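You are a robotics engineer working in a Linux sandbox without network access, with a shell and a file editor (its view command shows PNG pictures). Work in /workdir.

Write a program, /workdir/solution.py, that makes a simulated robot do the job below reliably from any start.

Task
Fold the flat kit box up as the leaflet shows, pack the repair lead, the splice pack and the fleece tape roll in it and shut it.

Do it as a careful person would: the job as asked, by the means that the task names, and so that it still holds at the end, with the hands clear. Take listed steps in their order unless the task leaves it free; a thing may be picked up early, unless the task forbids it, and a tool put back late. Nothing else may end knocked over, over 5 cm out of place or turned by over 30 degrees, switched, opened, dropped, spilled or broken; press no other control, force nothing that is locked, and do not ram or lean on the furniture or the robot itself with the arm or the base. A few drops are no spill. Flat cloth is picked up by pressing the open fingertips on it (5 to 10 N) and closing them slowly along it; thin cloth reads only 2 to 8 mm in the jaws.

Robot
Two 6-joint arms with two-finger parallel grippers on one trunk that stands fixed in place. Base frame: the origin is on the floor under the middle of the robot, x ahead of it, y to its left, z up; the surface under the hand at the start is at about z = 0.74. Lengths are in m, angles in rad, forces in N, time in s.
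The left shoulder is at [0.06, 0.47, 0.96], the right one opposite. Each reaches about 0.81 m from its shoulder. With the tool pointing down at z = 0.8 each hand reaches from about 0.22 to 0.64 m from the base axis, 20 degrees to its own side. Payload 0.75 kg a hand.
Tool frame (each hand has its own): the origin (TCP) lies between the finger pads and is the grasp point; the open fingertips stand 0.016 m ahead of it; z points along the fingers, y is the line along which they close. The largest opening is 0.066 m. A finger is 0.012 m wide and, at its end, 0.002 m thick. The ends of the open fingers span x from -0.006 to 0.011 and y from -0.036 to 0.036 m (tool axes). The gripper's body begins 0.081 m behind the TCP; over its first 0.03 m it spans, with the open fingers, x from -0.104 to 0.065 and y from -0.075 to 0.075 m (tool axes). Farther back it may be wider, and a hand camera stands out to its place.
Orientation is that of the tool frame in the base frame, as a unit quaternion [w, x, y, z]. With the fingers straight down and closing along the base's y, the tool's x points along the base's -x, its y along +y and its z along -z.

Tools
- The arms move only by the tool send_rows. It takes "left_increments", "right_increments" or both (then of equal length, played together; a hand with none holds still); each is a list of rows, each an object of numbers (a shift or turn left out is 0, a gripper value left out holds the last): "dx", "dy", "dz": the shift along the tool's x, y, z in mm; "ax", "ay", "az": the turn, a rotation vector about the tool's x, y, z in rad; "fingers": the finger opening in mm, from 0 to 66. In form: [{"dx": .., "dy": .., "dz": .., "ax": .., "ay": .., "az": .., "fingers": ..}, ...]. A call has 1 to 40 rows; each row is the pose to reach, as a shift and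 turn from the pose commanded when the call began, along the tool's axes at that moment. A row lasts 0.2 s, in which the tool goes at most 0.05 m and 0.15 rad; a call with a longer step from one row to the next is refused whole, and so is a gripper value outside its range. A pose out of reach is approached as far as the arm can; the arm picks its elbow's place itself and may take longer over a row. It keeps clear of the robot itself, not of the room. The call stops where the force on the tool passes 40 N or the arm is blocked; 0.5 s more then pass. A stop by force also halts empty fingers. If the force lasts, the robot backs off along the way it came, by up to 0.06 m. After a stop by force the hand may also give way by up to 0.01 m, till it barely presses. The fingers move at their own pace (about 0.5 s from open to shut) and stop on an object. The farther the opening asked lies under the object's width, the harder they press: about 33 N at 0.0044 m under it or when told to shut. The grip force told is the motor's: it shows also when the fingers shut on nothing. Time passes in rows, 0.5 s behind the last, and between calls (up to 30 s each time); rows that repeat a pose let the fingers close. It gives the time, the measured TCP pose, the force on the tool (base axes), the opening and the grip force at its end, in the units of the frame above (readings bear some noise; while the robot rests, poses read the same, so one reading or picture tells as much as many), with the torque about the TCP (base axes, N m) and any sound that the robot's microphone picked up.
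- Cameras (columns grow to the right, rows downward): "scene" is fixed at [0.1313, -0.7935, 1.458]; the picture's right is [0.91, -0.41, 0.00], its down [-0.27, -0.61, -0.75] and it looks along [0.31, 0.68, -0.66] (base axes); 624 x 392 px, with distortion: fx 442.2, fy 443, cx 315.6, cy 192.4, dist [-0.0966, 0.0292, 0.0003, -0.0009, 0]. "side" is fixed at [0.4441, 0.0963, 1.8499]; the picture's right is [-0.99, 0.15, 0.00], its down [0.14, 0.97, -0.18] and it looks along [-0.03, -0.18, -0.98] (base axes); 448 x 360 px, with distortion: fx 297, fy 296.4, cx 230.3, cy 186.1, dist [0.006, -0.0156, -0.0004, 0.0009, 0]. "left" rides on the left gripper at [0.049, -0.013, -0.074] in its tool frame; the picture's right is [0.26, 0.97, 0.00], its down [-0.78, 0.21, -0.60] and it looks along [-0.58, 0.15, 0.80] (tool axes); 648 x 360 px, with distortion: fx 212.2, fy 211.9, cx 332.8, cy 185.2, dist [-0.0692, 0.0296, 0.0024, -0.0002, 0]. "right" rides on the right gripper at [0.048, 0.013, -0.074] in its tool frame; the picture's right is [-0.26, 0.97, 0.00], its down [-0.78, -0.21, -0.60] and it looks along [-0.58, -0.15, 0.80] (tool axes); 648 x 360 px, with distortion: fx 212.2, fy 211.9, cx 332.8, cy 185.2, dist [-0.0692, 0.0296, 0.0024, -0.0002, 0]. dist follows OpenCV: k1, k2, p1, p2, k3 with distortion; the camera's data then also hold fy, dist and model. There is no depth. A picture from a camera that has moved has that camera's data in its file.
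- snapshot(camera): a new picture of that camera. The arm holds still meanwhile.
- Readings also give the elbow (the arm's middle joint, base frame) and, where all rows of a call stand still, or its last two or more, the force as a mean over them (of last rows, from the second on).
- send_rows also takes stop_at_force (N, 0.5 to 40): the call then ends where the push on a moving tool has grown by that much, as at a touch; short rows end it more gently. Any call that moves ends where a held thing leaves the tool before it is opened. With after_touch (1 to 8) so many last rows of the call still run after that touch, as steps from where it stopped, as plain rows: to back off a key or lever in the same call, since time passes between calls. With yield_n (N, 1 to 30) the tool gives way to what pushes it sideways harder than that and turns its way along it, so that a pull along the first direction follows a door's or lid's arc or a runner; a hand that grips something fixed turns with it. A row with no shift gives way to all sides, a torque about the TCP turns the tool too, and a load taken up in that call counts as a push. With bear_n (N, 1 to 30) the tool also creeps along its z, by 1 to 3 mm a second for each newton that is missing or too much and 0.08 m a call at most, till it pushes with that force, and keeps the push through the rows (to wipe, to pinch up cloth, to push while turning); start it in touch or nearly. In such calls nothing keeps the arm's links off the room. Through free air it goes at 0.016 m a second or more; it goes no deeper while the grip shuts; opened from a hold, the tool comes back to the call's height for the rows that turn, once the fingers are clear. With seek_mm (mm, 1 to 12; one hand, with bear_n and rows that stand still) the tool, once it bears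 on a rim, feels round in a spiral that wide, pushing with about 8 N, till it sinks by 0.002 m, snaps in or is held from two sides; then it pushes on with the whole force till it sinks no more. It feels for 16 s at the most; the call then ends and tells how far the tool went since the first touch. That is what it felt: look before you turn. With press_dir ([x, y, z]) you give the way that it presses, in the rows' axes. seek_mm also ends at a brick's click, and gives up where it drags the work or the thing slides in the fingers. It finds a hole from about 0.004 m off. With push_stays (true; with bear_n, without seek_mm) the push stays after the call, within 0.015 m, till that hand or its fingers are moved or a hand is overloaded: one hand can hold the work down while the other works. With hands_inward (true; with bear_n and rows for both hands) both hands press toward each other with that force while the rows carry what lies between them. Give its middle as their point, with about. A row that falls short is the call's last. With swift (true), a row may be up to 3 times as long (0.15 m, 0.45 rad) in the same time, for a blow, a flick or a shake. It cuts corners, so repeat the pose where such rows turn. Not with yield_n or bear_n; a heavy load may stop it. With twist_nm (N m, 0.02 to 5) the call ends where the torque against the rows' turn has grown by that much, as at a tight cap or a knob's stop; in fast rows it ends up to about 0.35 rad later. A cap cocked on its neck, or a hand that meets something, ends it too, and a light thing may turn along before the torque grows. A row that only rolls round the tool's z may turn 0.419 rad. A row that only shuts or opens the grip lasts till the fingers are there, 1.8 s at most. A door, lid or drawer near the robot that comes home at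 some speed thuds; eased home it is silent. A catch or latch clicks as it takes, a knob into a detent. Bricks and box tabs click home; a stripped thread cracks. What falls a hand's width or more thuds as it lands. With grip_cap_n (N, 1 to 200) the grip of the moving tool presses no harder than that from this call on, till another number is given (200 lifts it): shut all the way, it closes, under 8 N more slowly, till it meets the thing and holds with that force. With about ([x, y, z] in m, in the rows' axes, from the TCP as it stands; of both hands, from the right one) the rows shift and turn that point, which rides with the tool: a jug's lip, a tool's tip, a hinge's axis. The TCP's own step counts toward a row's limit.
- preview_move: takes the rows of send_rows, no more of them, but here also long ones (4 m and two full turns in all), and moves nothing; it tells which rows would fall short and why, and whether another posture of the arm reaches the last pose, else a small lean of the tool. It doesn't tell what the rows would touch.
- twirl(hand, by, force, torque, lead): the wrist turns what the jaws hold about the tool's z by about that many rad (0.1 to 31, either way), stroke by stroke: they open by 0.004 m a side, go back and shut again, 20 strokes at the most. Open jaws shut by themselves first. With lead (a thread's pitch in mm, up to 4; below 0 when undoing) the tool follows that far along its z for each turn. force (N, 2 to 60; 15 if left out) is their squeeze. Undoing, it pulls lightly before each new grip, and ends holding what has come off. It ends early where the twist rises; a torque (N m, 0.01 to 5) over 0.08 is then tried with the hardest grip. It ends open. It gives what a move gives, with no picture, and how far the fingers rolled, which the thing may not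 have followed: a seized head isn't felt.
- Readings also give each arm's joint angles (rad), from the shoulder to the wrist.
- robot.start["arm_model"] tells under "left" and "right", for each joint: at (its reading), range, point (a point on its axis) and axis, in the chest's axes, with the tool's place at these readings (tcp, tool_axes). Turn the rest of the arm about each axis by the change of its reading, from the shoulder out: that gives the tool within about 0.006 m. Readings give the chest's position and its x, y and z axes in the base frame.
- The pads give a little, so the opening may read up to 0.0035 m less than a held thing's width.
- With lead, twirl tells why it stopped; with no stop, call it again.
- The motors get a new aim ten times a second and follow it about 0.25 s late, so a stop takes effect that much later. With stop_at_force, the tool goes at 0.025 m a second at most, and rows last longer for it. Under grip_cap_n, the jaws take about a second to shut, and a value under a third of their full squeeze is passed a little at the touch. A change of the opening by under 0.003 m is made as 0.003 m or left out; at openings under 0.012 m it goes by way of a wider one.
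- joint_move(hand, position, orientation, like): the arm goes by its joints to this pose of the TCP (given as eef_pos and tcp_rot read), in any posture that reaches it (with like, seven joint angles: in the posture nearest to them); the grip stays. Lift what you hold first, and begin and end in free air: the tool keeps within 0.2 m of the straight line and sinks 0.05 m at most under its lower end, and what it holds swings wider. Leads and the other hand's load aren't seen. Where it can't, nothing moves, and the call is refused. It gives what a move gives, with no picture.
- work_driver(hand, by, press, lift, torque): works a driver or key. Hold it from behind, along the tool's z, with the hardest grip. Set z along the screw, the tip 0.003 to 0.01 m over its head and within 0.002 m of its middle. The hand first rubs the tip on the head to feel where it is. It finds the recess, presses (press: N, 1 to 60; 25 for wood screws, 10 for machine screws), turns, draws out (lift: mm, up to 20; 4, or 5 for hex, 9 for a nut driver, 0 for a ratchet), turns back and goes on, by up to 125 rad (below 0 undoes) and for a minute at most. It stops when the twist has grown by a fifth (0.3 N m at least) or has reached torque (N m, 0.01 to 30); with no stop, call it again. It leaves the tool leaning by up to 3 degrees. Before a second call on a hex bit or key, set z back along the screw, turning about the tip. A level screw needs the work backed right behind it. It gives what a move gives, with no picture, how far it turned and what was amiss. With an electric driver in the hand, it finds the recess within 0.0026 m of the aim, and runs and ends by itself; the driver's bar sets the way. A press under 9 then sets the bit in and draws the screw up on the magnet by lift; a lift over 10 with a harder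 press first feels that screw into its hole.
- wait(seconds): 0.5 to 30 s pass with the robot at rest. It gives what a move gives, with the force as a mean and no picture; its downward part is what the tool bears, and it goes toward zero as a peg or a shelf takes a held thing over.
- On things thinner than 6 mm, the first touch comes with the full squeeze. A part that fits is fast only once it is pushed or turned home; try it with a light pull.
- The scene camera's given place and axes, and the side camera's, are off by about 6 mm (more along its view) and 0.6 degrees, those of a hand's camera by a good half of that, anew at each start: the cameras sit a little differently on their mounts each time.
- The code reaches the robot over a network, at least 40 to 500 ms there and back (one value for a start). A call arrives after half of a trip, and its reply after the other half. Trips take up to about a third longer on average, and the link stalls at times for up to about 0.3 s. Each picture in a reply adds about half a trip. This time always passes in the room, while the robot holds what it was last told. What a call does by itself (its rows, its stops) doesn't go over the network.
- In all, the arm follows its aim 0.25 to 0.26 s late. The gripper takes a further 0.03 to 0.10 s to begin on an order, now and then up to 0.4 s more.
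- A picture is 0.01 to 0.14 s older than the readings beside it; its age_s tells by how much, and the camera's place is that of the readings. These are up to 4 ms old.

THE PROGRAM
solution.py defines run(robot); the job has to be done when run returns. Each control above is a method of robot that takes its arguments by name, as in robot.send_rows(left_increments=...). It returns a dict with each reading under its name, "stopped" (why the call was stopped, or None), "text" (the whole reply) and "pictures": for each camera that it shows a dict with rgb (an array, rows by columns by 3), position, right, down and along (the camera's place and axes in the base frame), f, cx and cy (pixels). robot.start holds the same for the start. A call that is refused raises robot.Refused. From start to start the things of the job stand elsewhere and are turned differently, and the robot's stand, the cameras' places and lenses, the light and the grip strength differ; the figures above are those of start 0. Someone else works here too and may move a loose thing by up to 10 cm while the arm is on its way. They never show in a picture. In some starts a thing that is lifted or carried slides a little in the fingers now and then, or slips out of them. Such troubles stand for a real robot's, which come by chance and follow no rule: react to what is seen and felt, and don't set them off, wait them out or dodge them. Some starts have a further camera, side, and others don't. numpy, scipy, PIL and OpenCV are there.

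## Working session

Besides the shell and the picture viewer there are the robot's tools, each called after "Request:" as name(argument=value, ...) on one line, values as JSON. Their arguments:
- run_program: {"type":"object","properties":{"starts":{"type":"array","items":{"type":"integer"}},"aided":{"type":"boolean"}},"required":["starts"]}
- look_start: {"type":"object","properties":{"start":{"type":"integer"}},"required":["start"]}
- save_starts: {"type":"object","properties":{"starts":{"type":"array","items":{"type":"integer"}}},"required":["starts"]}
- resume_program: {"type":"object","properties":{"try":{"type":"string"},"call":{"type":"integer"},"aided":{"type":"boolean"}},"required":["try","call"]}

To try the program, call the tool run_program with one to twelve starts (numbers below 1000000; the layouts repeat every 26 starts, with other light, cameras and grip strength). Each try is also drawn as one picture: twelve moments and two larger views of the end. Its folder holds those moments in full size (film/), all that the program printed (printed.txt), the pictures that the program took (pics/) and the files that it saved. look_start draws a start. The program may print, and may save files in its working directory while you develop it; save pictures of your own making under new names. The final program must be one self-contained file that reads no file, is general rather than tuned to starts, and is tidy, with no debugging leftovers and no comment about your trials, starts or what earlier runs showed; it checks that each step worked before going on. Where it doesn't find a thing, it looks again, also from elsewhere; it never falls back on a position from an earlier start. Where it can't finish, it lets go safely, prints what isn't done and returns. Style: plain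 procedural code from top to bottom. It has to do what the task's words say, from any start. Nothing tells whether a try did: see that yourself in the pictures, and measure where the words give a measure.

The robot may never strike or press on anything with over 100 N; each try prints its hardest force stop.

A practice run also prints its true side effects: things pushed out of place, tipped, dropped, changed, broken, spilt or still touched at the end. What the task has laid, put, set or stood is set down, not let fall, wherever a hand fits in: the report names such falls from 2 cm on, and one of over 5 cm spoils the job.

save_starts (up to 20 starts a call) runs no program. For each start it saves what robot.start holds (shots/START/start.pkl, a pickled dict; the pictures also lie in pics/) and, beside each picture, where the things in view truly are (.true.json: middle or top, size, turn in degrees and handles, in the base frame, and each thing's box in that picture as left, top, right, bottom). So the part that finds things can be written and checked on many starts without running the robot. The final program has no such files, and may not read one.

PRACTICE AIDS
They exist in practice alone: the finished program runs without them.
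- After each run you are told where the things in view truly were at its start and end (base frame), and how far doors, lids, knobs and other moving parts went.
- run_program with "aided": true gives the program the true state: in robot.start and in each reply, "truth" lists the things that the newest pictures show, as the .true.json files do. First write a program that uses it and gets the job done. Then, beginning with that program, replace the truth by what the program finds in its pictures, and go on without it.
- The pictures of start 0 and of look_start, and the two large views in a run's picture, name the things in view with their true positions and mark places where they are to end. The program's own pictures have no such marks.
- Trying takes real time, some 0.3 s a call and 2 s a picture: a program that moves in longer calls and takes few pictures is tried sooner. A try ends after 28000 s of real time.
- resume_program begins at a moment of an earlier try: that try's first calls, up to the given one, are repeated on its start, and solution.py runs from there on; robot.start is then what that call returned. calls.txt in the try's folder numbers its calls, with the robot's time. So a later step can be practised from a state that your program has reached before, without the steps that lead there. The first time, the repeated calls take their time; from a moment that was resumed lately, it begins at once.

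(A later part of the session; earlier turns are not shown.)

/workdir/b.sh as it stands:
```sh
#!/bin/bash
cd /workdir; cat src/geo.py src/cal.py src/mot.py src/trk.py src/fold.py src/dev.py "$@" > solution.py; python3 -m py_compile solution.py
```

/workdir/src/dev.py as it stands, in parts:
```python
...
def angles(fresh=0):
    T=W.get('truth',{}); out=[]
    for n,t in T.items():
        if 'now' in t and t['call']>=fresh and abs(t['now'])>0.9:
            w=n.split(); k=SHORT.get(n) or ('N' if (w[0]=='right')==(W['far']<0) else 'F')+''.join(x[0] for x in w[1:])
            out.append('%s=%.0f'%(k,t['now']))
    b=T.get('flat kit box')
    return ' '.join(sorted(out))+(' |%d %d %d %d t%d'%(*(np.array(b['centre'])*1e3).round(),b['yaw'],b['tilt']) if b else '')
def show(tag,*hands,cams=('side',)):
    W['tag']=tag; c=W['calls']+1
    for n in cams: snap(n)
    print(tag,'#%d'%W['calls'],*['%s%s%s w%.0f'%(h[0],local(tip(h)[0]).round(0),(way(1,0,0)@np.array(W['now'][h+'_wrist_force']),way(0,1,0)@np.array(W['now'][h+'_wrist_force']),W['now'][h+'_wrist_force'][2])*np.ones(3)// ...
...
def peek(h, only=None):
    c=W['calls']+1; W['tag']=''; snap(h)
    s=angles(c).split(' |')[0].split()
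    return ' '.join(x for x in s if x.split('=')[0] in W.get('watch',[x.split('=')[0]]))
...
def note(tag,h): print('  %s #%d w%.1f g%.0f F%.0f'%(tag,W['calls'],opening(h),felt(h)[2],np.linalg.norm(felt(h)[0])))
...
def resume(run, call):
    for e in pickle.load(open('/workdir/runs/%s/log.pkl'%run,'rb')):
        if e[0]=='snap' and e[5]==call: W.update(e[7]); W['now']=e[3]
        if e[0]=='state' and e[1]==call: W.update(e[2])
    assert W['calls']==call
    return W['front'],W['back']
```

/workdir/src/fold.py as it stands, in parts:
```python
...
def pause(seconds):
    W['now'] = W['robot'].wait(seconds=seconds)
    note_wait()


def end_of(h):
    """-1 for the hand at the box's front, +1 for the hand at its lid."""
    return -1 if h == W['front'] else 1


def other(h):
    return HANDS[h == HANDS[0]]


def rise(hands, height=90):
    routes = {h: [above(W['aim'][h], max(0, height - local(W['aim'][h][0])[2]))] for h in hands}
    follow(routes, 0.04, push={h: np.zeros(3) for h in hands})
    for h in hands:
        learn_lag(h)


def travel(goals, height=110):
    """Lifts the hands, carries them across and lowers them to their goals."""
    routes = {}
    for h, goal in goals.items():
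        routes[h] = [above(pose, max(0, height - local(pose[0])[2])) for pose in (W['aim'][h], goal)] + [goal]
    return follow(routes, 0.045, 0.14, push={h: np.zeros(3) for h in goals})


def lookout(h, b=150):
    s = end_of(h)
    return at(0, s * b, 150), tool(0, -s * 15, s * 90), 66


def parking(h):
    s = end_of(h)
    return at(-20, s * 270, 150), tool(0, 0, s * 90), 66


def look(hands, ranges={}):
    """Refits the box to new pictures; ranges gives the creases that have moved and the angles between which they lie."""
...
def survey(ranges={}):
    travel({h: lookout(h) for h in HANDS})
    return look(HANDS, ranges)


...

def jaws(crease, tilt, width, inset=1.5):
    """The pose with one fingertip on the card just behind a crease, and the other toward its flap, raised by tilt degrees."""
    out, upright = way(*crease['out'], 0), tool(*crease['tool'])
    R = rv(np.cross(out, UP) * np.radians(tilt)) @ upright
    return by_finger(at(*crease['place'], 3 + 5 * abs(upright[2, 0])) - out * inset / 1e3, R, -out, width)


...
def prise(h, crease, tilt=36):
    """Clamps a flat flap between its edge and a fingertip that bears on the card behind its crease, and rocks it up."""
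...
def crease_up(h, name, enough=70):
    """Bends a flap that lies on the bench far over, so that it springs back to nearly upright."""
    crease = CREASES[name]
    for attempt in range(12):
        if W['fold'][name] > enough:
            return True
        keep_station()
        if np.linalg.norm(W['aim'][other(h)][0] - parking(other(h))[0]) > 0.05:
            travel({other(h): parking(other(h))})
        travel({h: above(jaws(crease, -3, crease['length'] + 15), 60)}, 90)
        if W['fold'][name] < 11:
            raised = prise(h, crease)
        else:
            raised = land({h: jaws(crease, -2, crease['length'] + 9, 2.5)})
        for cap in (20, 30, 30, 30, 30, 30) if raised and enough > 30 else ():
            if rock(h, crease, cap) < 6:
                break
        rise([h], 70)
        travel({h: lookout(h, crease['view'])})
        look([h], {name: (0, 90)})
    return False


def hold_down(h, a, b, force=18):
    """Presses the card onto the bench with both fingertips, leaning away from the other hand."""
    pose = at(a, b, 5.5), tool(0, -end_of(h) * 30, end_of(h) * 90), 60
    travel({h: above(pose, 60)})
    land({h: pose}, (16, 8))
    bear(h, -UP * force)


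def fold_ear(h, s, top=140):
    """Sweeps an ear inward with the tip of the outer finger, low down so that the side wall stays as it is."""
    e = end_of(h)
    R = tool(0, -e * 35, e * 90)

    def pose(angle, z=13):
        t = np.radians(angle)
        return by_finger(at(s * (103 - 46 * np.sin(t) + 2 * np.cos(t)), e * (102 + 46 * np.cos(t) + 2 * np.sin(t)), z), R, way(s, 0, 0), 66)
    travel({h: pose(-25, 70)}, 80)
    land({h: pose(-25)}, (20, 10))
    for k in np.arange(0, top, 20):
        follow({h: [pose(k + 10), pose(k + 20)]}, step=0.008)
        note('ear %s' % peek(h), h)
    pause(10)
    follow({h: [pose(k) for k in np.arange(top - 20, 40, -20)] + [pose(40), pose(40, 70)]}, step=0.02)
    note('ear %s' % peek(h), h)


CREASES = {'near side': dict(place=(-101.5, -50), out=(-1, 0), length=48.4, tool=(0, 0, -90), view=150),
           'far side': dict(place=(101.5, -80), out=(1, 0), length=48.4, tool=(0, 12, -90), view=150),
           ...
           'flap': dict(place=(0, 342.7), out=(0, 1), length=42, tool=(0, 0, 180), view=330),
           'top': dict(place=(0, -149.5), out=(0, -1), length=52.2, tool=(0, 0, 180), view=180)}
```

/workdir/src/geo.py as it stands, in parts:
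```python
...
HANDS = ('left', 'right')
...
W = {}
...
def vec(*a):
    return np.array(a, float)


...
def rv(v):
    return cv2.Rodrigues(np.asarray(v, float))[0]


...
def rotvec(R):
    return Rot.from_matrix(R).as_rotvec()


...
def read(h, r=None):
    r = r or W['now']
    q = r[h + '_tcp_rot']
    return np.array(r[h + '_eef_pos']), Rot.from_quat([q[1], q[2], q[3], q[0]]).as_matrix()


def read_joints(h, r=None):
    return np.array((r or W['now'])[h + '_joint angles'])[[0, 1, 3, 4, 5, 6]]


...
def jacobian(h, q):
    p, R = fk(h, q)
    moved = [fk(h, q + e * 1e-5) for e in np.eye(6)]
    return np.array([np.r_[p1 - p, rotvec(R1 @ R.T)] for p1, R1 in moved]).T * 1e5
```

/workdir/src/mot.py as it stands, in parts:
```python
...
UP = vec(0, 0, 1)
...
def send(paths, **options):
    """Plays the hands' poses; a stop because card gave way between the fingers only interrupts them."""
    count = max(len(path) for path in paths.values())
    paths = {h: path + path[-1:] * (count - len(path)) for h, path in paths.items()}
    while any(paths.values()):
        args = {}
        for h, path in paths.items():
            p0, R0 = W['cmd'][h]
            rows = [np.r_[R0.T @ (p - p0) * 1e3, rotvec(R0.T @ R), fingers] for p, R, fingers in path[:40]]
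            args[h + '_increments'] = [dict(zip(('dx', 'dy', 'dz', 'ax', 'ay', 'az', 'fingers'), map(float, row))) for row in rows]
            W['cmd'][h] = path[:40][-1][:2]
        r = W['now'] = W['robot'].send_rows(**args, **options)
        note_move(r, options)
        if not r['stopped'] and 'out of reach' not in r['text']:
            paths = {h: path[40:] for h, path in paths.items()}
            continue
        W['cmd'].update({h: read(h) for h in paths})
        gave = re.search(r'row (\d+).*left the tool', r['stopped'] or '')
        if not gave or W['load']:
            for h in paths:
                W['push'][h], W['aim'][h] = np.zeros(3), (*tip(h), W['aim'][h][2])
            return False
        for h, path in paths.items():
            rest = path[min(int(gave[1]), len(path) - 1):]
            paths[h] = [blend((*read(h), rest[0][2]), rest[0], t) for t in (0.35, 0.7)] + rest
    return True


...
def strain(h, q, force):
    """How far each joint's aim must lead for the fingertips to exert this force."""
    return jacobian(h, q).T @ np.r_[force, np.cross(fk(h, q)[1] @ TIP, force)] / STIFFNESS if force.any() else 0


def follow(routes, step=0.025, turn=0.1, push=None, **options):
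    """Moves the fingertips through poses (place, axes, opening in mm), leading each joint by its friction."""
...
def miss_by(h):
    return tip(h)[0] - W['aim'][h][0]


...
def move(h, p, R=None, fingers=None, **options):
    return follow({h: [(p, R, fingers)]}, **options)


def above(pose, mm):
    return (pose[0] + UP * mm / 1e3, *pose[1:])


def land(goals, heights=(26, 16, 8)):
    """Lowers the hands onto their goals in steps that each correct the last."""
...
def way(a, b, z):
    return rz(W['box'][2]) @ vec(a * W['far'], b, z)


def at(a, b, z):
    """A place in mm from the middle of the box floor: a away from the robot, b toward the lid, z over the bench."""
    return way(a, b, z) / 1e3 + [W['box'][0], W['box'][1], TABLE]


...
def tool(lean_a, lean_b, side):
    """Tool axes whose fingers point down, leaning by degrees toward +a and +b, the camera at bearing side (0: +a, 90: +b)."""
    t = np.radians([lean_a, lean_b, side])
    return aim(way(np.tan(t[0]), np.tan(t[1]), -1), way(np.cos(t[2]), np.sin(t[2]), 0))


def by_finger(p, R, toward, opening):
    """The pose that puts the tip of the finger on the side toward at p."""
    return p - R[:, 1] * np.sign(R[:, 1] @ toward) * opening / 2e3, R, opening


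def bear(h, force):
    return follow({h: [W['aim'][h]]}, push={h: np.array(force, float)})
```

```bash
cd /workdir
python3 - <<'E'
s=open('src/fold.py').read()
s=s.replace('''    for k in np.arange(0, top, 20):
        follow({h: [pose(k + 10), pose(k + 20)]}, step=0.008)
        note('ear %s' % peek(h), h)
''','''    follow({h: [pose(k) for k in np.arange(0, top + 1, 10)]}, step=0.01)
''')
s=s.replace('''CREASES = ''','''def right_side(h, s):
    """Nudges a side wall upright again."""
    e = end_of(h)

    def pose(a, z):
        return by_finger(at(s * a, e * 40, z), tool(0, -e * 30, e * 90), way(s, 0, 0), 66)
    travel({h: pose(126, 70)}, 80)
    land({h: pose(126, 30)}, (15,))
    follow({h: [pose(101, 30), pose(101, 30)]}, step=0.008, push={h: way(-s * 8, 0, 0)})
    note('side %s' % peek(h), h)
    follow({h: [pose(124, 30), pose(124, 70)]}, push={h: np.zeros(3)})


CREASES = ''')
s=s.replace("raised = prise(h, crease)","raised = prise(h, crease, crease.get('tilt', 36))")
s=s.replace("tool=(0, 0, 180), view=180)","tool=(0, 0, 180), view=180, tilt=46)")
s=s.replace("if W['fold'][name] < 11:","if W['fold'][name] < 11 or enough < 30:")
open('src/fold.py','w').write(s)
E
cat > src/e13.py <<'E'
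def main():
    F,L=resume('030_start0',193)
    W['watch']=['Ns','Fs','Nbe','Fbe']
    travel({L:parking(L)})
    hold_down(F,0,-40)
    fold_ear(L,-1)
    fold_ear(L,1)
    right_side(L,1); right_side(L,-1)
    rise(HANDS)
    survey({'near back ear':(0,120),'far back ear':(0,120),'near side':(50,90),'far side':(50,90)})
    print(crease_up(F,'top',11))
    survey({'top':(0,60)})
    show('end',cams=('side','scene'))
E
./b.sh src/e13.py
```

```text
(no output)
```

Request:
resume_program(try="030_start0", call=193, aided=true)

```text
start 0: the program crashed; ended at 443 s after 40 calls; force stops 0; side effects: none; picture: runs/031_start0/film.png
truly, at the start (base frame, m): flat kit box middle [0.423, -0.054, 0.741], turned -179.0 degrees; repair lead middle [0.415, 0.324, 0.75], turned -129.0 degrees; flat kit box inside top [0.423, -0.056, 0.743], turned -179.0 degrees; splice pack middle [0.558, 0.316, 0.751], turned 127.0 degrees; fleece tape roll middle [0.518, -0.493, 0.749], turned 78.0 degrees; flat kit box inner wall middle [0.42, 0.126, 0.741], turned to 0.0 degrees (shut 90.0, open 0.0); flat kit box wall top middle [0.42, 0.099, 0.741], turned to -0.0 degrees (shut 90.0, open 0.0); flat kit box front wall middle [0.421, 0.072, 0.741], turned to -0.0 degrees (shut 90.0, open 0.0); flat kit box right front ear middle [0.295, 0.071, 0.741], turned to -0.0 degrees (shut 90.0, open 0.0); flat kit box left front ear middle [0.546, 0.076, 0.741], turned to -0.0 degrees (shut 90.0, open 0.0); flat kit box right back ear middle [0.3, -0.182, 0.741], turned to 0.0 degrees (shut 90.0, open 0.0); flat kit box right side middle [0.297, -0.057, 0.741], turned to 0.0 degrees (shut 90.0, open 0.0); flat kit box back wall middle [0.426, -0.18, 0.741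], turned to -0.0 degrees (shut 90.0, open 0.0); flat kit box right lid wing middle [0.312, -0.306, 0.741], turned to 0.0 degrees (shut 90.0, open 0.0); flat kit box left side middle [0.549, -0.052, 0.741], turned to 0.0 degrees (shut 90.0, open 0.0); flat kit box lid middle [0.428, -0.3, 0.741], turned to 0.0 degrees (shut 90.0, open 0.0)
truly, at the end (base frame, m): flat kit box middle [0.393, 0.016, 0.741], turned -179.0 degrees; repair lead middle [0.415, 0.324, 0.75], turned -129.0 degrees; flat kit box inside top [0.393, 0.014, 0.743], turned -179.0 degrees; splice pack middle [0.558, 0.316, 0.751], turned 127.0 degrees; fleece tape roll middle [0.518, -0.493, 0.749], turned 78.0 degrees; flat kit box right front ear middle [0.313, 0.117, 0.771], turned to 81.3 degrees (shut 90.0, open 0.0); flat kit box left front ear middle [0.468, 0.118, 0.77], turned to 85.1 degrees (shut 90.0, open 0.0); flat kit box wall top middle [0.39, 0.169, 0.742], turned to -0.1 degrees (shut 90.0, open 0.0); flat kit box front wall middle [0.39, 0.142, 0.742], turned to 0.0 degrees (shut 90.0, open 0.0); flat kit box inner wall middle [0.389, 0.196, 0.742], turned to 0.1 degrees (shut 90.0, open 0.0); flat kit box lid middle [0.398, -0.23, 0.741], turned to -0.0 degrees (shut 90.0, open 0.0); flat kit box right lid wing middle [0.283, -0.236, 0.742], turned to 0.3 degrees (shut 90.0, open 0.0); flat kit box lid flap middle [0.401, -0.346, 0.742], turned to 0.2 degrees (shut 90.0, open 0.0); flat kit box left lid wing middle [0.514, -0.231, 0.742], turned to 0.5 degrees (shut 90.0, open 0.0); flat kit box back wall middle [0.396, -0.11, 0.741], turned to 0.0 degrees (shut 90.0, open 0.0); flat kit box right back ear middle [0.315, -0.087, 0.77], turned to 83.8 degrees (shut 90.0,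 open 0.0)
truly, parts that move: flat kit box inner wall turns from 90 (shut) to 0 (open) degrees: 0 at the start, 0 to 0.1 on the way, 0.1 at the end; flat kit box wall top turns from 90 (shut) to 0 (open) degrees: -0 at the start, -0.1 to -0 on the way, -0.1 at the end; flat kit box front wall turns from 90 (shut) to 0 (open) degrees: -0 at the start, -0 to 0.7 on the way, 0 at the end; flat kit box right front ear turns from 90 (shut) to 0 (open) degrees: -0 at the start, -0.7 to 137.1 on the way, 81.3 at the end; flat kit box left front ear turns from 90 (shut) to 0 (open) degrees: -0 at the start, -1.3 to 143.5 on the way, 85.1 at the end; flat kit box right back ear turns from 90 (shut) to 0 (open) degrees: 0 at the start, -0.3 to 141.2 on the way, 83.8 at the end; flat kit box right side turns from 90 (shut) to 0 (open) degrees: 0 at the start, 0 to 92 on the way, 78.7 at the end; flat kit box back wall turns from 90 (shut) to 0 (open) degrees: -0 at the start, -0 to 0.1 on the way, 0 at the end
  ear Fs=72 Nbe=84 Ns=73 #207 w63.9 g0 F8
  ear Fbe=84 Fs=72 Nbe=84 Ns=73 #215 w63.9 g0 F8
  side Fbe=84 Fs=92 Nbe=84 Ns=73 #220 w65.1 g4 F30
  side Fbe=84 Fs=80 Nbe=84 Ns=92 #226 w65.4 g5 F23
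fit #231 q0.74 402 18 181.4 d9 2 0.4 nebaea 79/84 fabaea 78/84 nesi 78/92? fasi 80/80?
Traceback (most recent call last):
  File "solution.py", line 879, in run
    begin(robot); W['calls']=0; LOG.append(('start',robot.start)); main()
                                                                   ~~~~^^
  File "solution.py", line 932, in main
    print(crease_up(F,'top',11))
          ~~~~~~~~~^^^^^^^^^^^^
  File "solution.py", line 792, in crease_up
    travel({h: above(jaws(crease, -3, crease['length'] + 15), 60)}, 90)
    ~~~~~~^^^^^^^^^^^^^^^^^^^^^^^^^^^^^^^^^^^^^^^^^^^^^^^^^^^^^^^^^^^^^
  File "solution.py", line 674, in travel
    return follow(routes, 0.045, 0.14, push={h: np.zeros(3) for h in goals})
  File "solution.py", line 378, in follow
    done = send(paths, **options)
  File "solution.py", line 317, in send
    r = W['now'] = W['robot'].send_rows(**args, **options)
                   ~~~~~~~~~~~~~~~~~~~~^^^^^^^^^^^^^^^^^^^
Refused: 66.1 is not a number from 0 to 66
```

```bash
cd /workdir; python3 - <<'E'
s=open('src/mot.py').read()
s=s.replace("rotvec(R0.T @ R), fingers] for","rotvec(R0.T @ R), np.clip(fingers, 0, 66)] for")
open('src/mot.py','w').write(s)
s=open('src/fold.py').read()
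s=s.replace('''CREASES = ''','''def roll_point(front, bend, r):
    """Where (b, z) the inner wall's outer face lies r mm from its crease, with the front wall and the roll at these angles."""
    t = np.radians([front, front + bend * 0.53, front + bend])
    return vec(-101.5, 1.5) + vec(-np.cos(t) @ [48, 6.7, r] - 1.5 * np.sin(t[2]), np.sin(t) @ [48, 6.7, r] - 1.5 * np.cos(t[2]))


def pusher(point, lean, width):
    """The pose that puts the tip of the finger toward the lid at (b, z), the hand leaning to the front."""
    return by_finger(at(0, *point), tool(0, lean, 180), way(0, 1, 0), width)


def roll_front(h):
    start = W['fold']['top']
    edge = roll_point(0, start, 45.5)
    travel({h: pusher((edge[0] - 14, 60), 32, 0)}, 90)
    land({h: pusher((edge[0] - 12, 3.5), 32, 0)}, (20, 10))
    for front, bend, lean in [(0, start, 32), (10, start + 4, 35), (22, start + 10, 38), (35, start + 17, 42)]:
        move(h, *pusher(roll_point(front, bend, 45.5) + [1, -10], lean, 0), step=0.008)
        note('roll %s' % peek(other(h)), h)
    for front, bend, force in [(50, 40, 6), (65, 48, 8), (80, 56, 10), (90, 62, 12)]:
        move(h, *pusher(roll_point(front, bend, 34) - [2, 0], 42, 0), step=0.008, push={h: way(0, force, 0)})
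        note('roll %s' % peek(other(h)), h)
    for bend, down in [(64, 4), (78, 9), (92, 13), (106, 14), (120, 14), (135, 13), (150, 10), (165, 6), (180, 3)]:
        point = roll_point(91, bend, 34)
        lean = max(np.degrees(np.arctan2(point[1] - 41, point[0] + 103)), -8)
        t = np.radians(lean)
        width = (point[0] + 103) * np.cos(t) + (point[1] - (41 if lean > -8 else 50)) * np.sin(t)
        p, R, _ = pusher(point, lean, width)
        follow({h: [(p, R, max(0, width - (bend - 64) / 25))]}, step=0.004, push={h: way(0, 12, -down)}, grip_cap_n=200)
        note('roll %d %.0f %s' % (bend, width, peek(other(h))), h)


CREASES = ''')
open('src/fold.py','w').write(s)
E
cat > src/e14.py <<'E'
def main():
    F,L=resume('031_start0',231)
    print(crease_up(F,'top',11))
    survey({'top':(0,60)})
    W['watch']=['Ns','Fs','Nfe','Ffe','in','top','fw']
    travel({F:parking(F)})
    hold_down(L,0,10,20)
    roll_front(F)
    move(F,W['aim'][F][0],None,30,push={F:np.zeros(3)})
    note('open %s'%peek(L),F)
    rise(HANDS)
    survey()
    show('end',cams=('side','scene'))
E
./b.sh src/e14.py
```

```text
(no output)
```

Request:
resume_program(try="031_start0", call=231, aided=true)

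```text
start 0: the program ran to its end; ended at 538 s after 69 calls; force stops 3, the hardest at 40 N; side effects: none; picture: runs/032_start0/film.png
truly, at the start (base frame, m): flat kit box middle [0.423, -0.054, 0.741], turned -179.0 degrees; repair lead middle [0.415, 0.324, 0.75], turned -129.0 degrees; flat kit box inside top [0.423, -0.056, 0.743], turned -179.0 degrees; splice pack middle [0.558, 0.316, 0.751], turned 127.0 degrees; fleece tape roll middle [0.518, -0.493, 0.749], turned 78.0 degrees; flat kit box inner wall middle [0.42, 0.126, 0.741], turned to 0.0 degrees (shut 90.0, open 0.0); flat kit box wall top middle [0.42, 0.099, 0.741], turned to -0.0 degrees (shut 90.0, open 0.0); flat kit box front wall middle [0.421, 0.072, 0.741], turned to -0.0 degrees (shut 90.0, open 0.0); flat kit box right front ear middle [0.295, 0.071, 0.741], turned to -0.0 degrees (shut 90.0, open 0.0); flat kit box left front ear middle [0.546, 0.076, 0.741], turned to -0.0 degrees (shut 90.0, open 0.0); flat kit box right back ear middle [0.3, -0.182, 0.741], turned to 0.0 degrees (shut 90.0, open 0.0); flat kit box right side middle [0.297, -0.057, 0.741], turned to 0.0 degrees (shut 90.0, open 0.0); flat kit box back wall middle [0.426, -0.18, 0.741], turned to -0.0 degrees (shut 90.0, open 0.0); flat kit box right lid wing middle [0.312, -0.306, 0.741], turned to 0.0 degrees (shut 90.0, open 0.0); flat kit box left side middle [0.549, -0.052, 0.741], turned to 0.0 degrees (shut 90.0, open 0.0); flat kit box lid middle [0.428, -0.3, 0.741], turned to 0.0 degrees (shut 90.0, open 0.0)
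truly, at the end (base frame, m): flat kit box middle [0.398, -0.045, 0.741], turned -178.0 degrees; repair lead middle [0.415, 0.324, 0.75], turned -129.0 degrees; flat kit box inside top [0.398, -0.047, 0.743], turned -178.0 degrees; splice pack middle [0.558, 0.316, 0.751], turned 127.0 degrees; fleece tape roll middle [0.518, -0.493, 0.749], turned 78.0 degrees; flat kit box inner wall middle [0.392, 0.107, 0.779], turned to 76.9 degrees (shut 90.0, open 0.0); flat kit box right back ear middle [0.322, -0.15, 0.77], turned to 83.3 degrees (shut 90.0, open 0.0); flat kit box left back ear middle [0.482, -0.143, 0.77], turned to 83.5 degrees (shut 90.0, open 0.0); flat kit box wall top middle [0.392, 0.106, 0.755], turned to 3.4 degrees (shut 90.0, open 0.0); flat kit box back wall middle [0.403, -0.171, 0.741], turned to 0.0 degrees (shut 90.0, open 0.0); flat kit box front wall middle [0.393, 0.08, 0.748], turned to 14.4 degrees (shut 90.0, open 0.0); flat kit box right front ear middle [0.316, 0.054, 0.771], turned to 81.3 degrees (shut 90.0, open 0.0); flat kit box left front ear middle [0.471, 0.058, 0.77], turned to 85.0 degrees (shut 90.0, open 0.0); flat kit box right side middle [0.292, -0.05, 0.765], turned to 78.6 degrees (shut 90.0, open 0.0); flat kit box left side middle [0.504, -0.041, 0.765], turned to 79.4 degrees (shut 90.0, open 0.0); flat kit box lid middle [0.408, -0.291, 0.741], turned to -0.0 degrees (shut 90.0, open 0.0)
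truly, parts that move: flat kit box inner wall turns from 90 (shut) to 0 (open) degrees: 0 at the start, 0 to 140.4 on the way, 76.9 at the end; flat kit box wall top turns from 90 (shut) to 0 (open) degrees: -0 at the start, -0.2 to 14.4 on the way, 3.4 at the end; flat kit box front wall turns from 90 (shut) to 0 (open) degrees: -0 at the start, -0.2 to 94.4 on the way, 14.4 at the end; flat kit box right front ear turns from 90 (shut) to 0 (open) degrees: -0 at the start, -0 to 110 on the way, 81.3 at the end; flat kit box left front ear turns from 90 (shut) to 0 (open) degrees: -0 at the start, -0 to 115.2 on the way, 85 at the end; flat kit box right back ear turns from 90 (shut) to 0 (open) degrees: 0 at the start, -0.2 to 141.2 on the way, 83.3 at the end; flat kit box right side turns from 90 (shut) to 0 (open) degrees: 0 at the start, 0 to 92 on the way, 78.6 at the end; flat kit box back wall turns from 90 (shut) to 0 (open) degrees: -0 at the start, -0.1 to 0.1 on the way, 0 at the end
  prise #240 w42.2 g4 F38
fit #244 q0.77 400 8 181.0 d8 2 0.0 to 15/-0
True
fit #247 q0.74 400 8 181.2 d8 2 0.2 to 14/-0
  roll Ffe=85 Fs=79 Nfe=81 Ns=79 in=19 #259 w0.0 g0 F11
  roll Ffe=85 Fs=79 Nfe=81 Ns=79 fw=6 in=24 top=3 #261 w0.0 g0 F17
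  roll Ffe=85 Fs=79 Nfe=81 Ns=79 fw=13 in=31 top=7 #263 w0.0 g0 F10
  roll Ffe=85 Fs=79 Nfe=81 Ns=79 fw=26 in=37 top=10 #265 w0.0 g0 F11
  roll Ffe=85 Fs=79 Nfe=81 Ns=79 fw=45 in=41 top=11 #267 w0.0 g0 F9
  roll Ffe=85 Fs=79 Nfe=83 Ns=78 fw=68 in=36 top=9 #269 w0.0 g0 F15
  roll Ffe=89 Fs=79 Nfe=89 Ns=77 fw=87 in=35 top=8 #271 w0.0 g0 F14
  roll Ffe=115 Fs=78 Nfe=110 Ns=77 fw=94 in=39 top=12 #273 w0.0 g1 F18
  roll 64 47 Ffe=87 Fs=78 Nfe=87 Ns=78 fw=81 in=80 top=14 #275 w44.3 g0 F16
  roll 78 45 Ffe=87 Fs=78 Nfe=87 Ns=78 fw=81 in=83 top=14 #277 w44.3 g0 F16
  roll 92 43 Ffe=87 Fs=80 Nfe=87 Ns=80 fw=78 in=88 top=13 #279 w40.0 g0 F28
  call 280 stopped in row 3 (left hand): force at 40 N 
  roll 106 41 Ffe=90 Fs=80 Nfe=88 Ns=80 fw=65 in=94 top=11 #281 w41.5 g0 F12
  call 282 stopped in row 4 (left hand): force at 40 N  (hand on the other arm)
  roll 120 39 Ffe=85 Fs=80 Nfe=82 Ns=79 fw=53 in=94 top=10 #283 w38.4 g0 F18
  call 284 stopped in row 7 (left hand): force at 40 N  (hand on the other arm)
  roll 135 36 Ffe=85 Fs=80 Nfe=81 Ns=79 fw=38 in=95 top=9 #285 w35.7 g1 F17
  roll 150 30 Ffe=85 Fs=79 Nfe=83 Ns=79 fw=16 in=135 top=10 #287 w28.2 g1 F20
  roll 165 23 Ffe=85 Fs=79 Nfe=82 Ns=79 fw=10 in=140 top=10 #289 w19.8 g3 F20
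  roll 180 15 Ffe=85 Fs=79 Nfe=81 Ns=79 in=120 top=5 #292 w10.5 g1 F13
  open Ffe=85 Fs=79 Nfe=81 Ns=79 fw=14 in=77 top=3 #294 w29.5 g0 F4
  resync [-42. -69.  -3.  28. -10. -24.] #295 w60.1 g0 F8
fit #298 q0.33 405 -1 182.4 d7 44 0.4
end #300 Fbe=84 Ffe=85 Fs=79 Nbe=83 Nfe=81 Ns=79 fw=14 in=77 top=3 |398 -45 741 -178 t0
```

```bash
cd /workdir
cp src/fold.py src/fold_old.py
python3 - <<'E'
s=open('src/fold.py').read()
a=s.index('def jaws('); b=s.index('def hold_down')
s=s[:a]+'''def press_home(h, normal, within=0.001):
    """Raises the push along a normal until the fingertips have got where they were sent."""
    for attempt in range(3):
        short = -miss_by(h) @ normal
        if short < within:
            return
        q = read_joints(h)
        give = (jacobian(h, q)[:3] @ strain(h, q, normal)) @ normal
        bear(h, W['push'][h] + normal * min(0.9 * short / give, 4))


def sweep(h, name, top, hold=0):
    """Lifts a flap's edge by friction with the inside of one finger, and carries it over to the angle top."""
    crease, start = CREASES[name], max(W['fold'][name], 0)
    out, length = way(*crease['out'], 0), crease['length']
    R = rv(np.cross(UP, out) * np.radians(6)) @ tool(*crease['tool'])

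    def pose(angle, r, lower=0):
        c, s = np.cos(np.radians(angle)), np.sin(np.radians(angle))
        z = max(1.5 + r * s - 1.5 * c - lower, 0) + 5 * abs(R[2, 0])
        return by_finger(at(*crease['place'], z) + out * (r * c + 1.5 * s) / 1e3, R, out, 66)

    def normal(angle):
        return UP * np.cos(np.radians(angle)) - out * np.sin(np.radians(angle))
    bite = min(length * np.sin(np.radians(start * 0.8)), 12)
    first = pose(start, length, bite + 3)
    clear = (first[0] + out * (0.008 + start / 1e4), R, 66)
    travel({h: above(clear, 45)}, 80)
    land({h: clear}, (20, 9))
    if start < 55:
        follow({h: [first]}, step=0.004, push={h: -UP * 3 * (bite < 4)})
        bear(h, W['push'][h] - out * 12)
        note('touch', h)
        follow({h: [pose(t, length, bite) for t in np.arange(start, 55, 6)]}, step=0.008, push={h: UP * 3 - out * 10})
        note('lift %s' % peek(other(h)), h)
    for low, high in ((55, 80), (80, 110), (110, 140), (140, 180)):
        angles = np.linspace(low, min(high, top), 5)[1:]
        if low < top and start < high:
            follow({h: [pose(t, length - 12) for t in angles]}, step=0.008, push={h: normal(angles.mean()) * 4})
    if top > 55:
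        press_home(h, normal(top))
        note('top %s' % peek(other(h)), h)
    if hold:
        pause(hold)
    back = [pose(t, length - 12) for t in np.arange(top - 15, top * 0.6 - 25, -15) if top > 55]
    away = (back or [W['aim'][h]])[-1][0] + out * 0.012
    follow({h: back + [(away, R, 66)]}, push={h: np.zeros(3)})
    rise([h], 70)


def crease_up(h, name, top, enough):
    """Bends a flap far over, so that it springs back to the angle wanted."""
    for attempt in range(6):
        if W['fold'][name] > enough:
            return True
        sweep(h, name, top, 10)
        travel({h: lookout(h, CREASES[name]['view'])})
        look([h], {name: (0, 110)})
    return False


'''+s[b:]
a=s.index('CREASES = ')
s=s[:a]+'''CREASES = {'near side': dict(place=(-101.5, -50), out=(-1, 0), length=48.4, tool=(0, 28, -90), view=170),
           'far side': dict(place=(101.5, -50), out=(1, 0), length=48.4, tool=(0, 30, -90), view=170),
           'near wing': dict(place=(-97, 250), out=(-1, 0), length=40.3, tool=(0, -28, 90), view=330),
           'far wing': dict(place=(97, 250), out=(1, 0), length=40.3, tool=(0, -28, 90), view=330),
           'flap': dict(place=(0, 342.7), out=(0, 1), length=42, tool=(0, 0, 180), view=330),
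           'front': dict(place=(0, -101.5), out=(0, -1), length=100.2, tool=(0, 0, 180), view=220)}
'''
open('src/fold.py','w').write(s)
E
cat > src/e15.py <<'E'
def main():
    F,L=resume('029_start0',35)
    W['watch']=['Ns','Fs','Nfe','Ffe','Nbe','Fbe']
    travel({F:parking(F)})
    hold_down(L,0,-15,20)
    for n in ('near side','far side'): print(n,crease_up(F,n,150,83))
    fold_ear(F,-1); fold_ear(F,1)
    rise(HANDS)
    survey({'near front ear':(0,120),'far front ear':(0,120),'near side':(50,100),'far side':(50,100)})
    show('end',cams=('side','scene'))
E
./b.sh src/e15.py
```

```text
(no output)
```

Request:
resume_program(try="029_start0", call=35, aided=true)

```text
start 0: the program ran to its end; ended at 304 s after 124 calls; force stops 0; side effects: none; picture: runs/033_start0/film.png
truly, at the start (base frame, m): flat kit box middle [0.423, -0.054, 0.741], turned -179.0 degrees; repair lead middle [0.415, 0.324, 0.75], turned -129.0 degrees; flat kit box inside top [0.423, -0.056, 0.743], turned -179.0 degrees; splice pack middle [0.558, 0.316, 0.751], turned 127.0 degrees; fleece tape roll middle [0.518, -0.493, 0.749], turned 78.0 degrees; flat kit box inner wall middle [0.42, 0.126, 0.741], turned to 0.0 degrees (shut 90.0, open 0.0); flat kit box wall top middle [0.42, 0.099, 0.741], turned to -0.0 degrees (shut 90.0, open 0.0); flat kit box front wall middle [0.421, 0.072, 0.741], turned to -0.0 degrees (shut 90.0, open 0.0); flat kit box right front ear middle [0.295, 0.071, 0.741], turned to -0.0 degrees (shut 90.0, open 0.0); flat kit box left front ear middle [0.546, 0.076, 0.741], turned to -0.0 degrees (shut 90.0, open 0.0); flat kit box right back ear middle [0.3, -0.182, 0.741], turned to 0.0 degrees (shut 90.0, open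 0.0); flat kit box right side middle [0.297, -0.057, 0.741], turned to 0.0 degrees (shut 90.0, open 0.0); flat kit box back wall middle [0.426, -0.18, 0.741], turned to -0.0 degrees (shut 90.0, open 0.0); flat kit box right lid wing middle [0.312, -0.306, 0.741], turned to 0.0 degrees (shut 90.0, open 0.0); flat kit box left side middle [0.549, -0.052, 0.741], turned to 0.0 degrees (shut 90.0, open 0.0); flat kit box lid middle [0.428, -0.3, 0.741], turned to 0.0 degrees (shut 90.0, open 0.0)
truly, at the end (base frame, m): flat kit box middle [0.391, 0.007, 0.741], turned -178.0 degrees; repair lead middle [0.415, 0.324, 0.75], turned -129.0 degrees; flat kit box inside top [0.391, 0.006, 0.743], turned -178.0 degrees; splice pack middle [0.558, 0.316, 0.751], turned 127.0 degrees; fleece tape roll middle [0.518, -0.493, 0.749], turned 78.0 degrees; flat kit box back wall middle [0.395, -0.118, 0.742], turned to 0.0 degrees (shut 90.0, open 0.0); flat kit box wall top middle [0.385, 0.16, 0.742], turned to -0.1 degrees (shut 90.0, open 0.0); flat kit box inner wall middle [0.384, 0.187, 0.742], turned to 0.0 degrees (shut 90.0, open 0.0); flat kit box right front ear middle [0.312, 0.111, 0.768], turned to 74.2 degrees (shut 90.0, open 0.0); flat kit box front wall middle [0.386, 0.133, 0.742], turned to 0.1 degrees (shut 90.0, open 0.0); flat kit box right back ear middle [0.283, -0.12, 0.765], turned to -17.9 degrees (shut 90.0, open 0.0); flat kit box left back ear middle [0.512, -0.107, 0.767], turned to -40.2 degrees (shut 90.0, open 0.0); flat kit box left front ear middle [0.505, 0.132, 0.767], turned to -40.1 degrees (shut 90.0, open 0.0); flat kit box lid middle [0.399, -0.239, 0.742], turned to -0.0 degrees (shut 90.0, open 0.0); flat kit box right side middle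 [0.287, 0.004, 0.766], turned to 85.4 degrees (shut 90.0, open 0.0); flat kit box right lid wing middle [0.283, -0.246, 0.742], turned to 0.2 degrees (shut 90.0, open 0.0)
truly, parts that move: flat kit box inner wall turns from 90 (shut) to 0 (open) degrees: 0 at the start, 0 to 0.1 on the way, 0 at the end; flat kit box wall top turns from 90 (shut) to 0 (open) degrees: -0 at the start, -0.1 to -0 on the way, -0.1 at the end; flat kit box front wall turns from 90 (shut) to 0 (open) degrees: -0 at the start, -0 to 0.3 on the way, 0.1 at the end; flat kit box right front ear turns from 90 (shut) to 0 (open) degrees: -0 at the start, -38.1 to 125.4 on the way, 74.2 at the end; flat kit box left front ear turns from 90 (shut) to 0 (open) degrees: -0 at the start, -73.2 to 0.2 on the way, -40.1 at the end; flat kit box right back ear turns from 90 (shut) to 0 (open) degrees: 0 at the start, -38.1 to 0 on the way, -17.9 at the end; flat kit box right side turns from 90 (shut) to 0 (open) degrees: 0 at the start, 0 to 149 on the way, 85.4 at the end; flat kit box back wall turns from 90 (shut) to 0 (open) degrees: -0 at the start, -0.1 to 0.1 on the way, 0 at the end
  resync [  0.  -2.   0. -49.  -1.  42.] #43 w66.0 g0 F5
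  touch #47 w66.0 g0 F11
  lift Ns=64 #49 w66.0 g0 F14
  top Nbe=-30 Nfe=-30 Ns=147 #57 w66.0 g0 F16
fit #62 q0.59 404 13 180.2 d9 3 0.2 nesi 88/89
near side True
  touch #68 w66.0 g1 F19
  lift Nbe=-18 Nfe=-18 Ns=89 #70 w66.0 g0 F26
  top Nbe=-18 Nfe=-18 Ns=89 #75 w66.0 g0 F12
fit #80 q0.56 400 14 181.4 d10 2 -0.6 fasi 1/0
  touch #86 w66.0 g0 F16
  lift Nbe=-18 Nfe=-18 Ns=89 #88 w66.0 g0 F25
  top Nbe=-18 Nfe=-18 Ns=89 #93 w66.0 g0 F9
fit #98 q0.57 400 14 181.6 d10 2 -0.4 fasi 2/0
  touch #104 w66.0 g1 F24
  lift Fs=1 Nbe=-18 Nfe=-18 Ns=89 #106 w66.0 g0 F26
  top Fs=1 Nbe=-18 Nfe=-18 Ns=89 #111 w66.0 g0 F4
fit #116 q0.56 398 15 182.0 d9 3 0.0 fasi 1/1
  touch #122 w66.0 g0 F23
  lift Fs=53 Nbe=-18 Nfe=-18 Ns=89 #124 w66.0 g0 F29
  top Fbe=-28 Ffe=-28 Fs=147 Nbe=-18 Nfe=-18 Ns=89 #132 w66.0 g0 F20
fit #137 q0.47 398 16 182.2 d10 3 0.2 fasi 95/95
far side True
  ear Fbe=-40 Ffe=-40 Fs=95 Nbe=-18 Nfe=74 Ns=85 #145 w66.0 g0 F9
  ear Fbe=-40 Ffe=-40 Fs=95 Nbe=-18 Nfe=74 Ns=85 #153 w66.0 g0 F9
fit #157 q0.59 400 11 182.0 d9 4 0.0 nefrea 74/74 fafrea 46/-40 nesi 86/85 fasi 95/95
end #159 Fbe=-40 Ffe=-40 Nbe=-18 Nfe=74 Ns=85 |391 7 741 -178 t0
```

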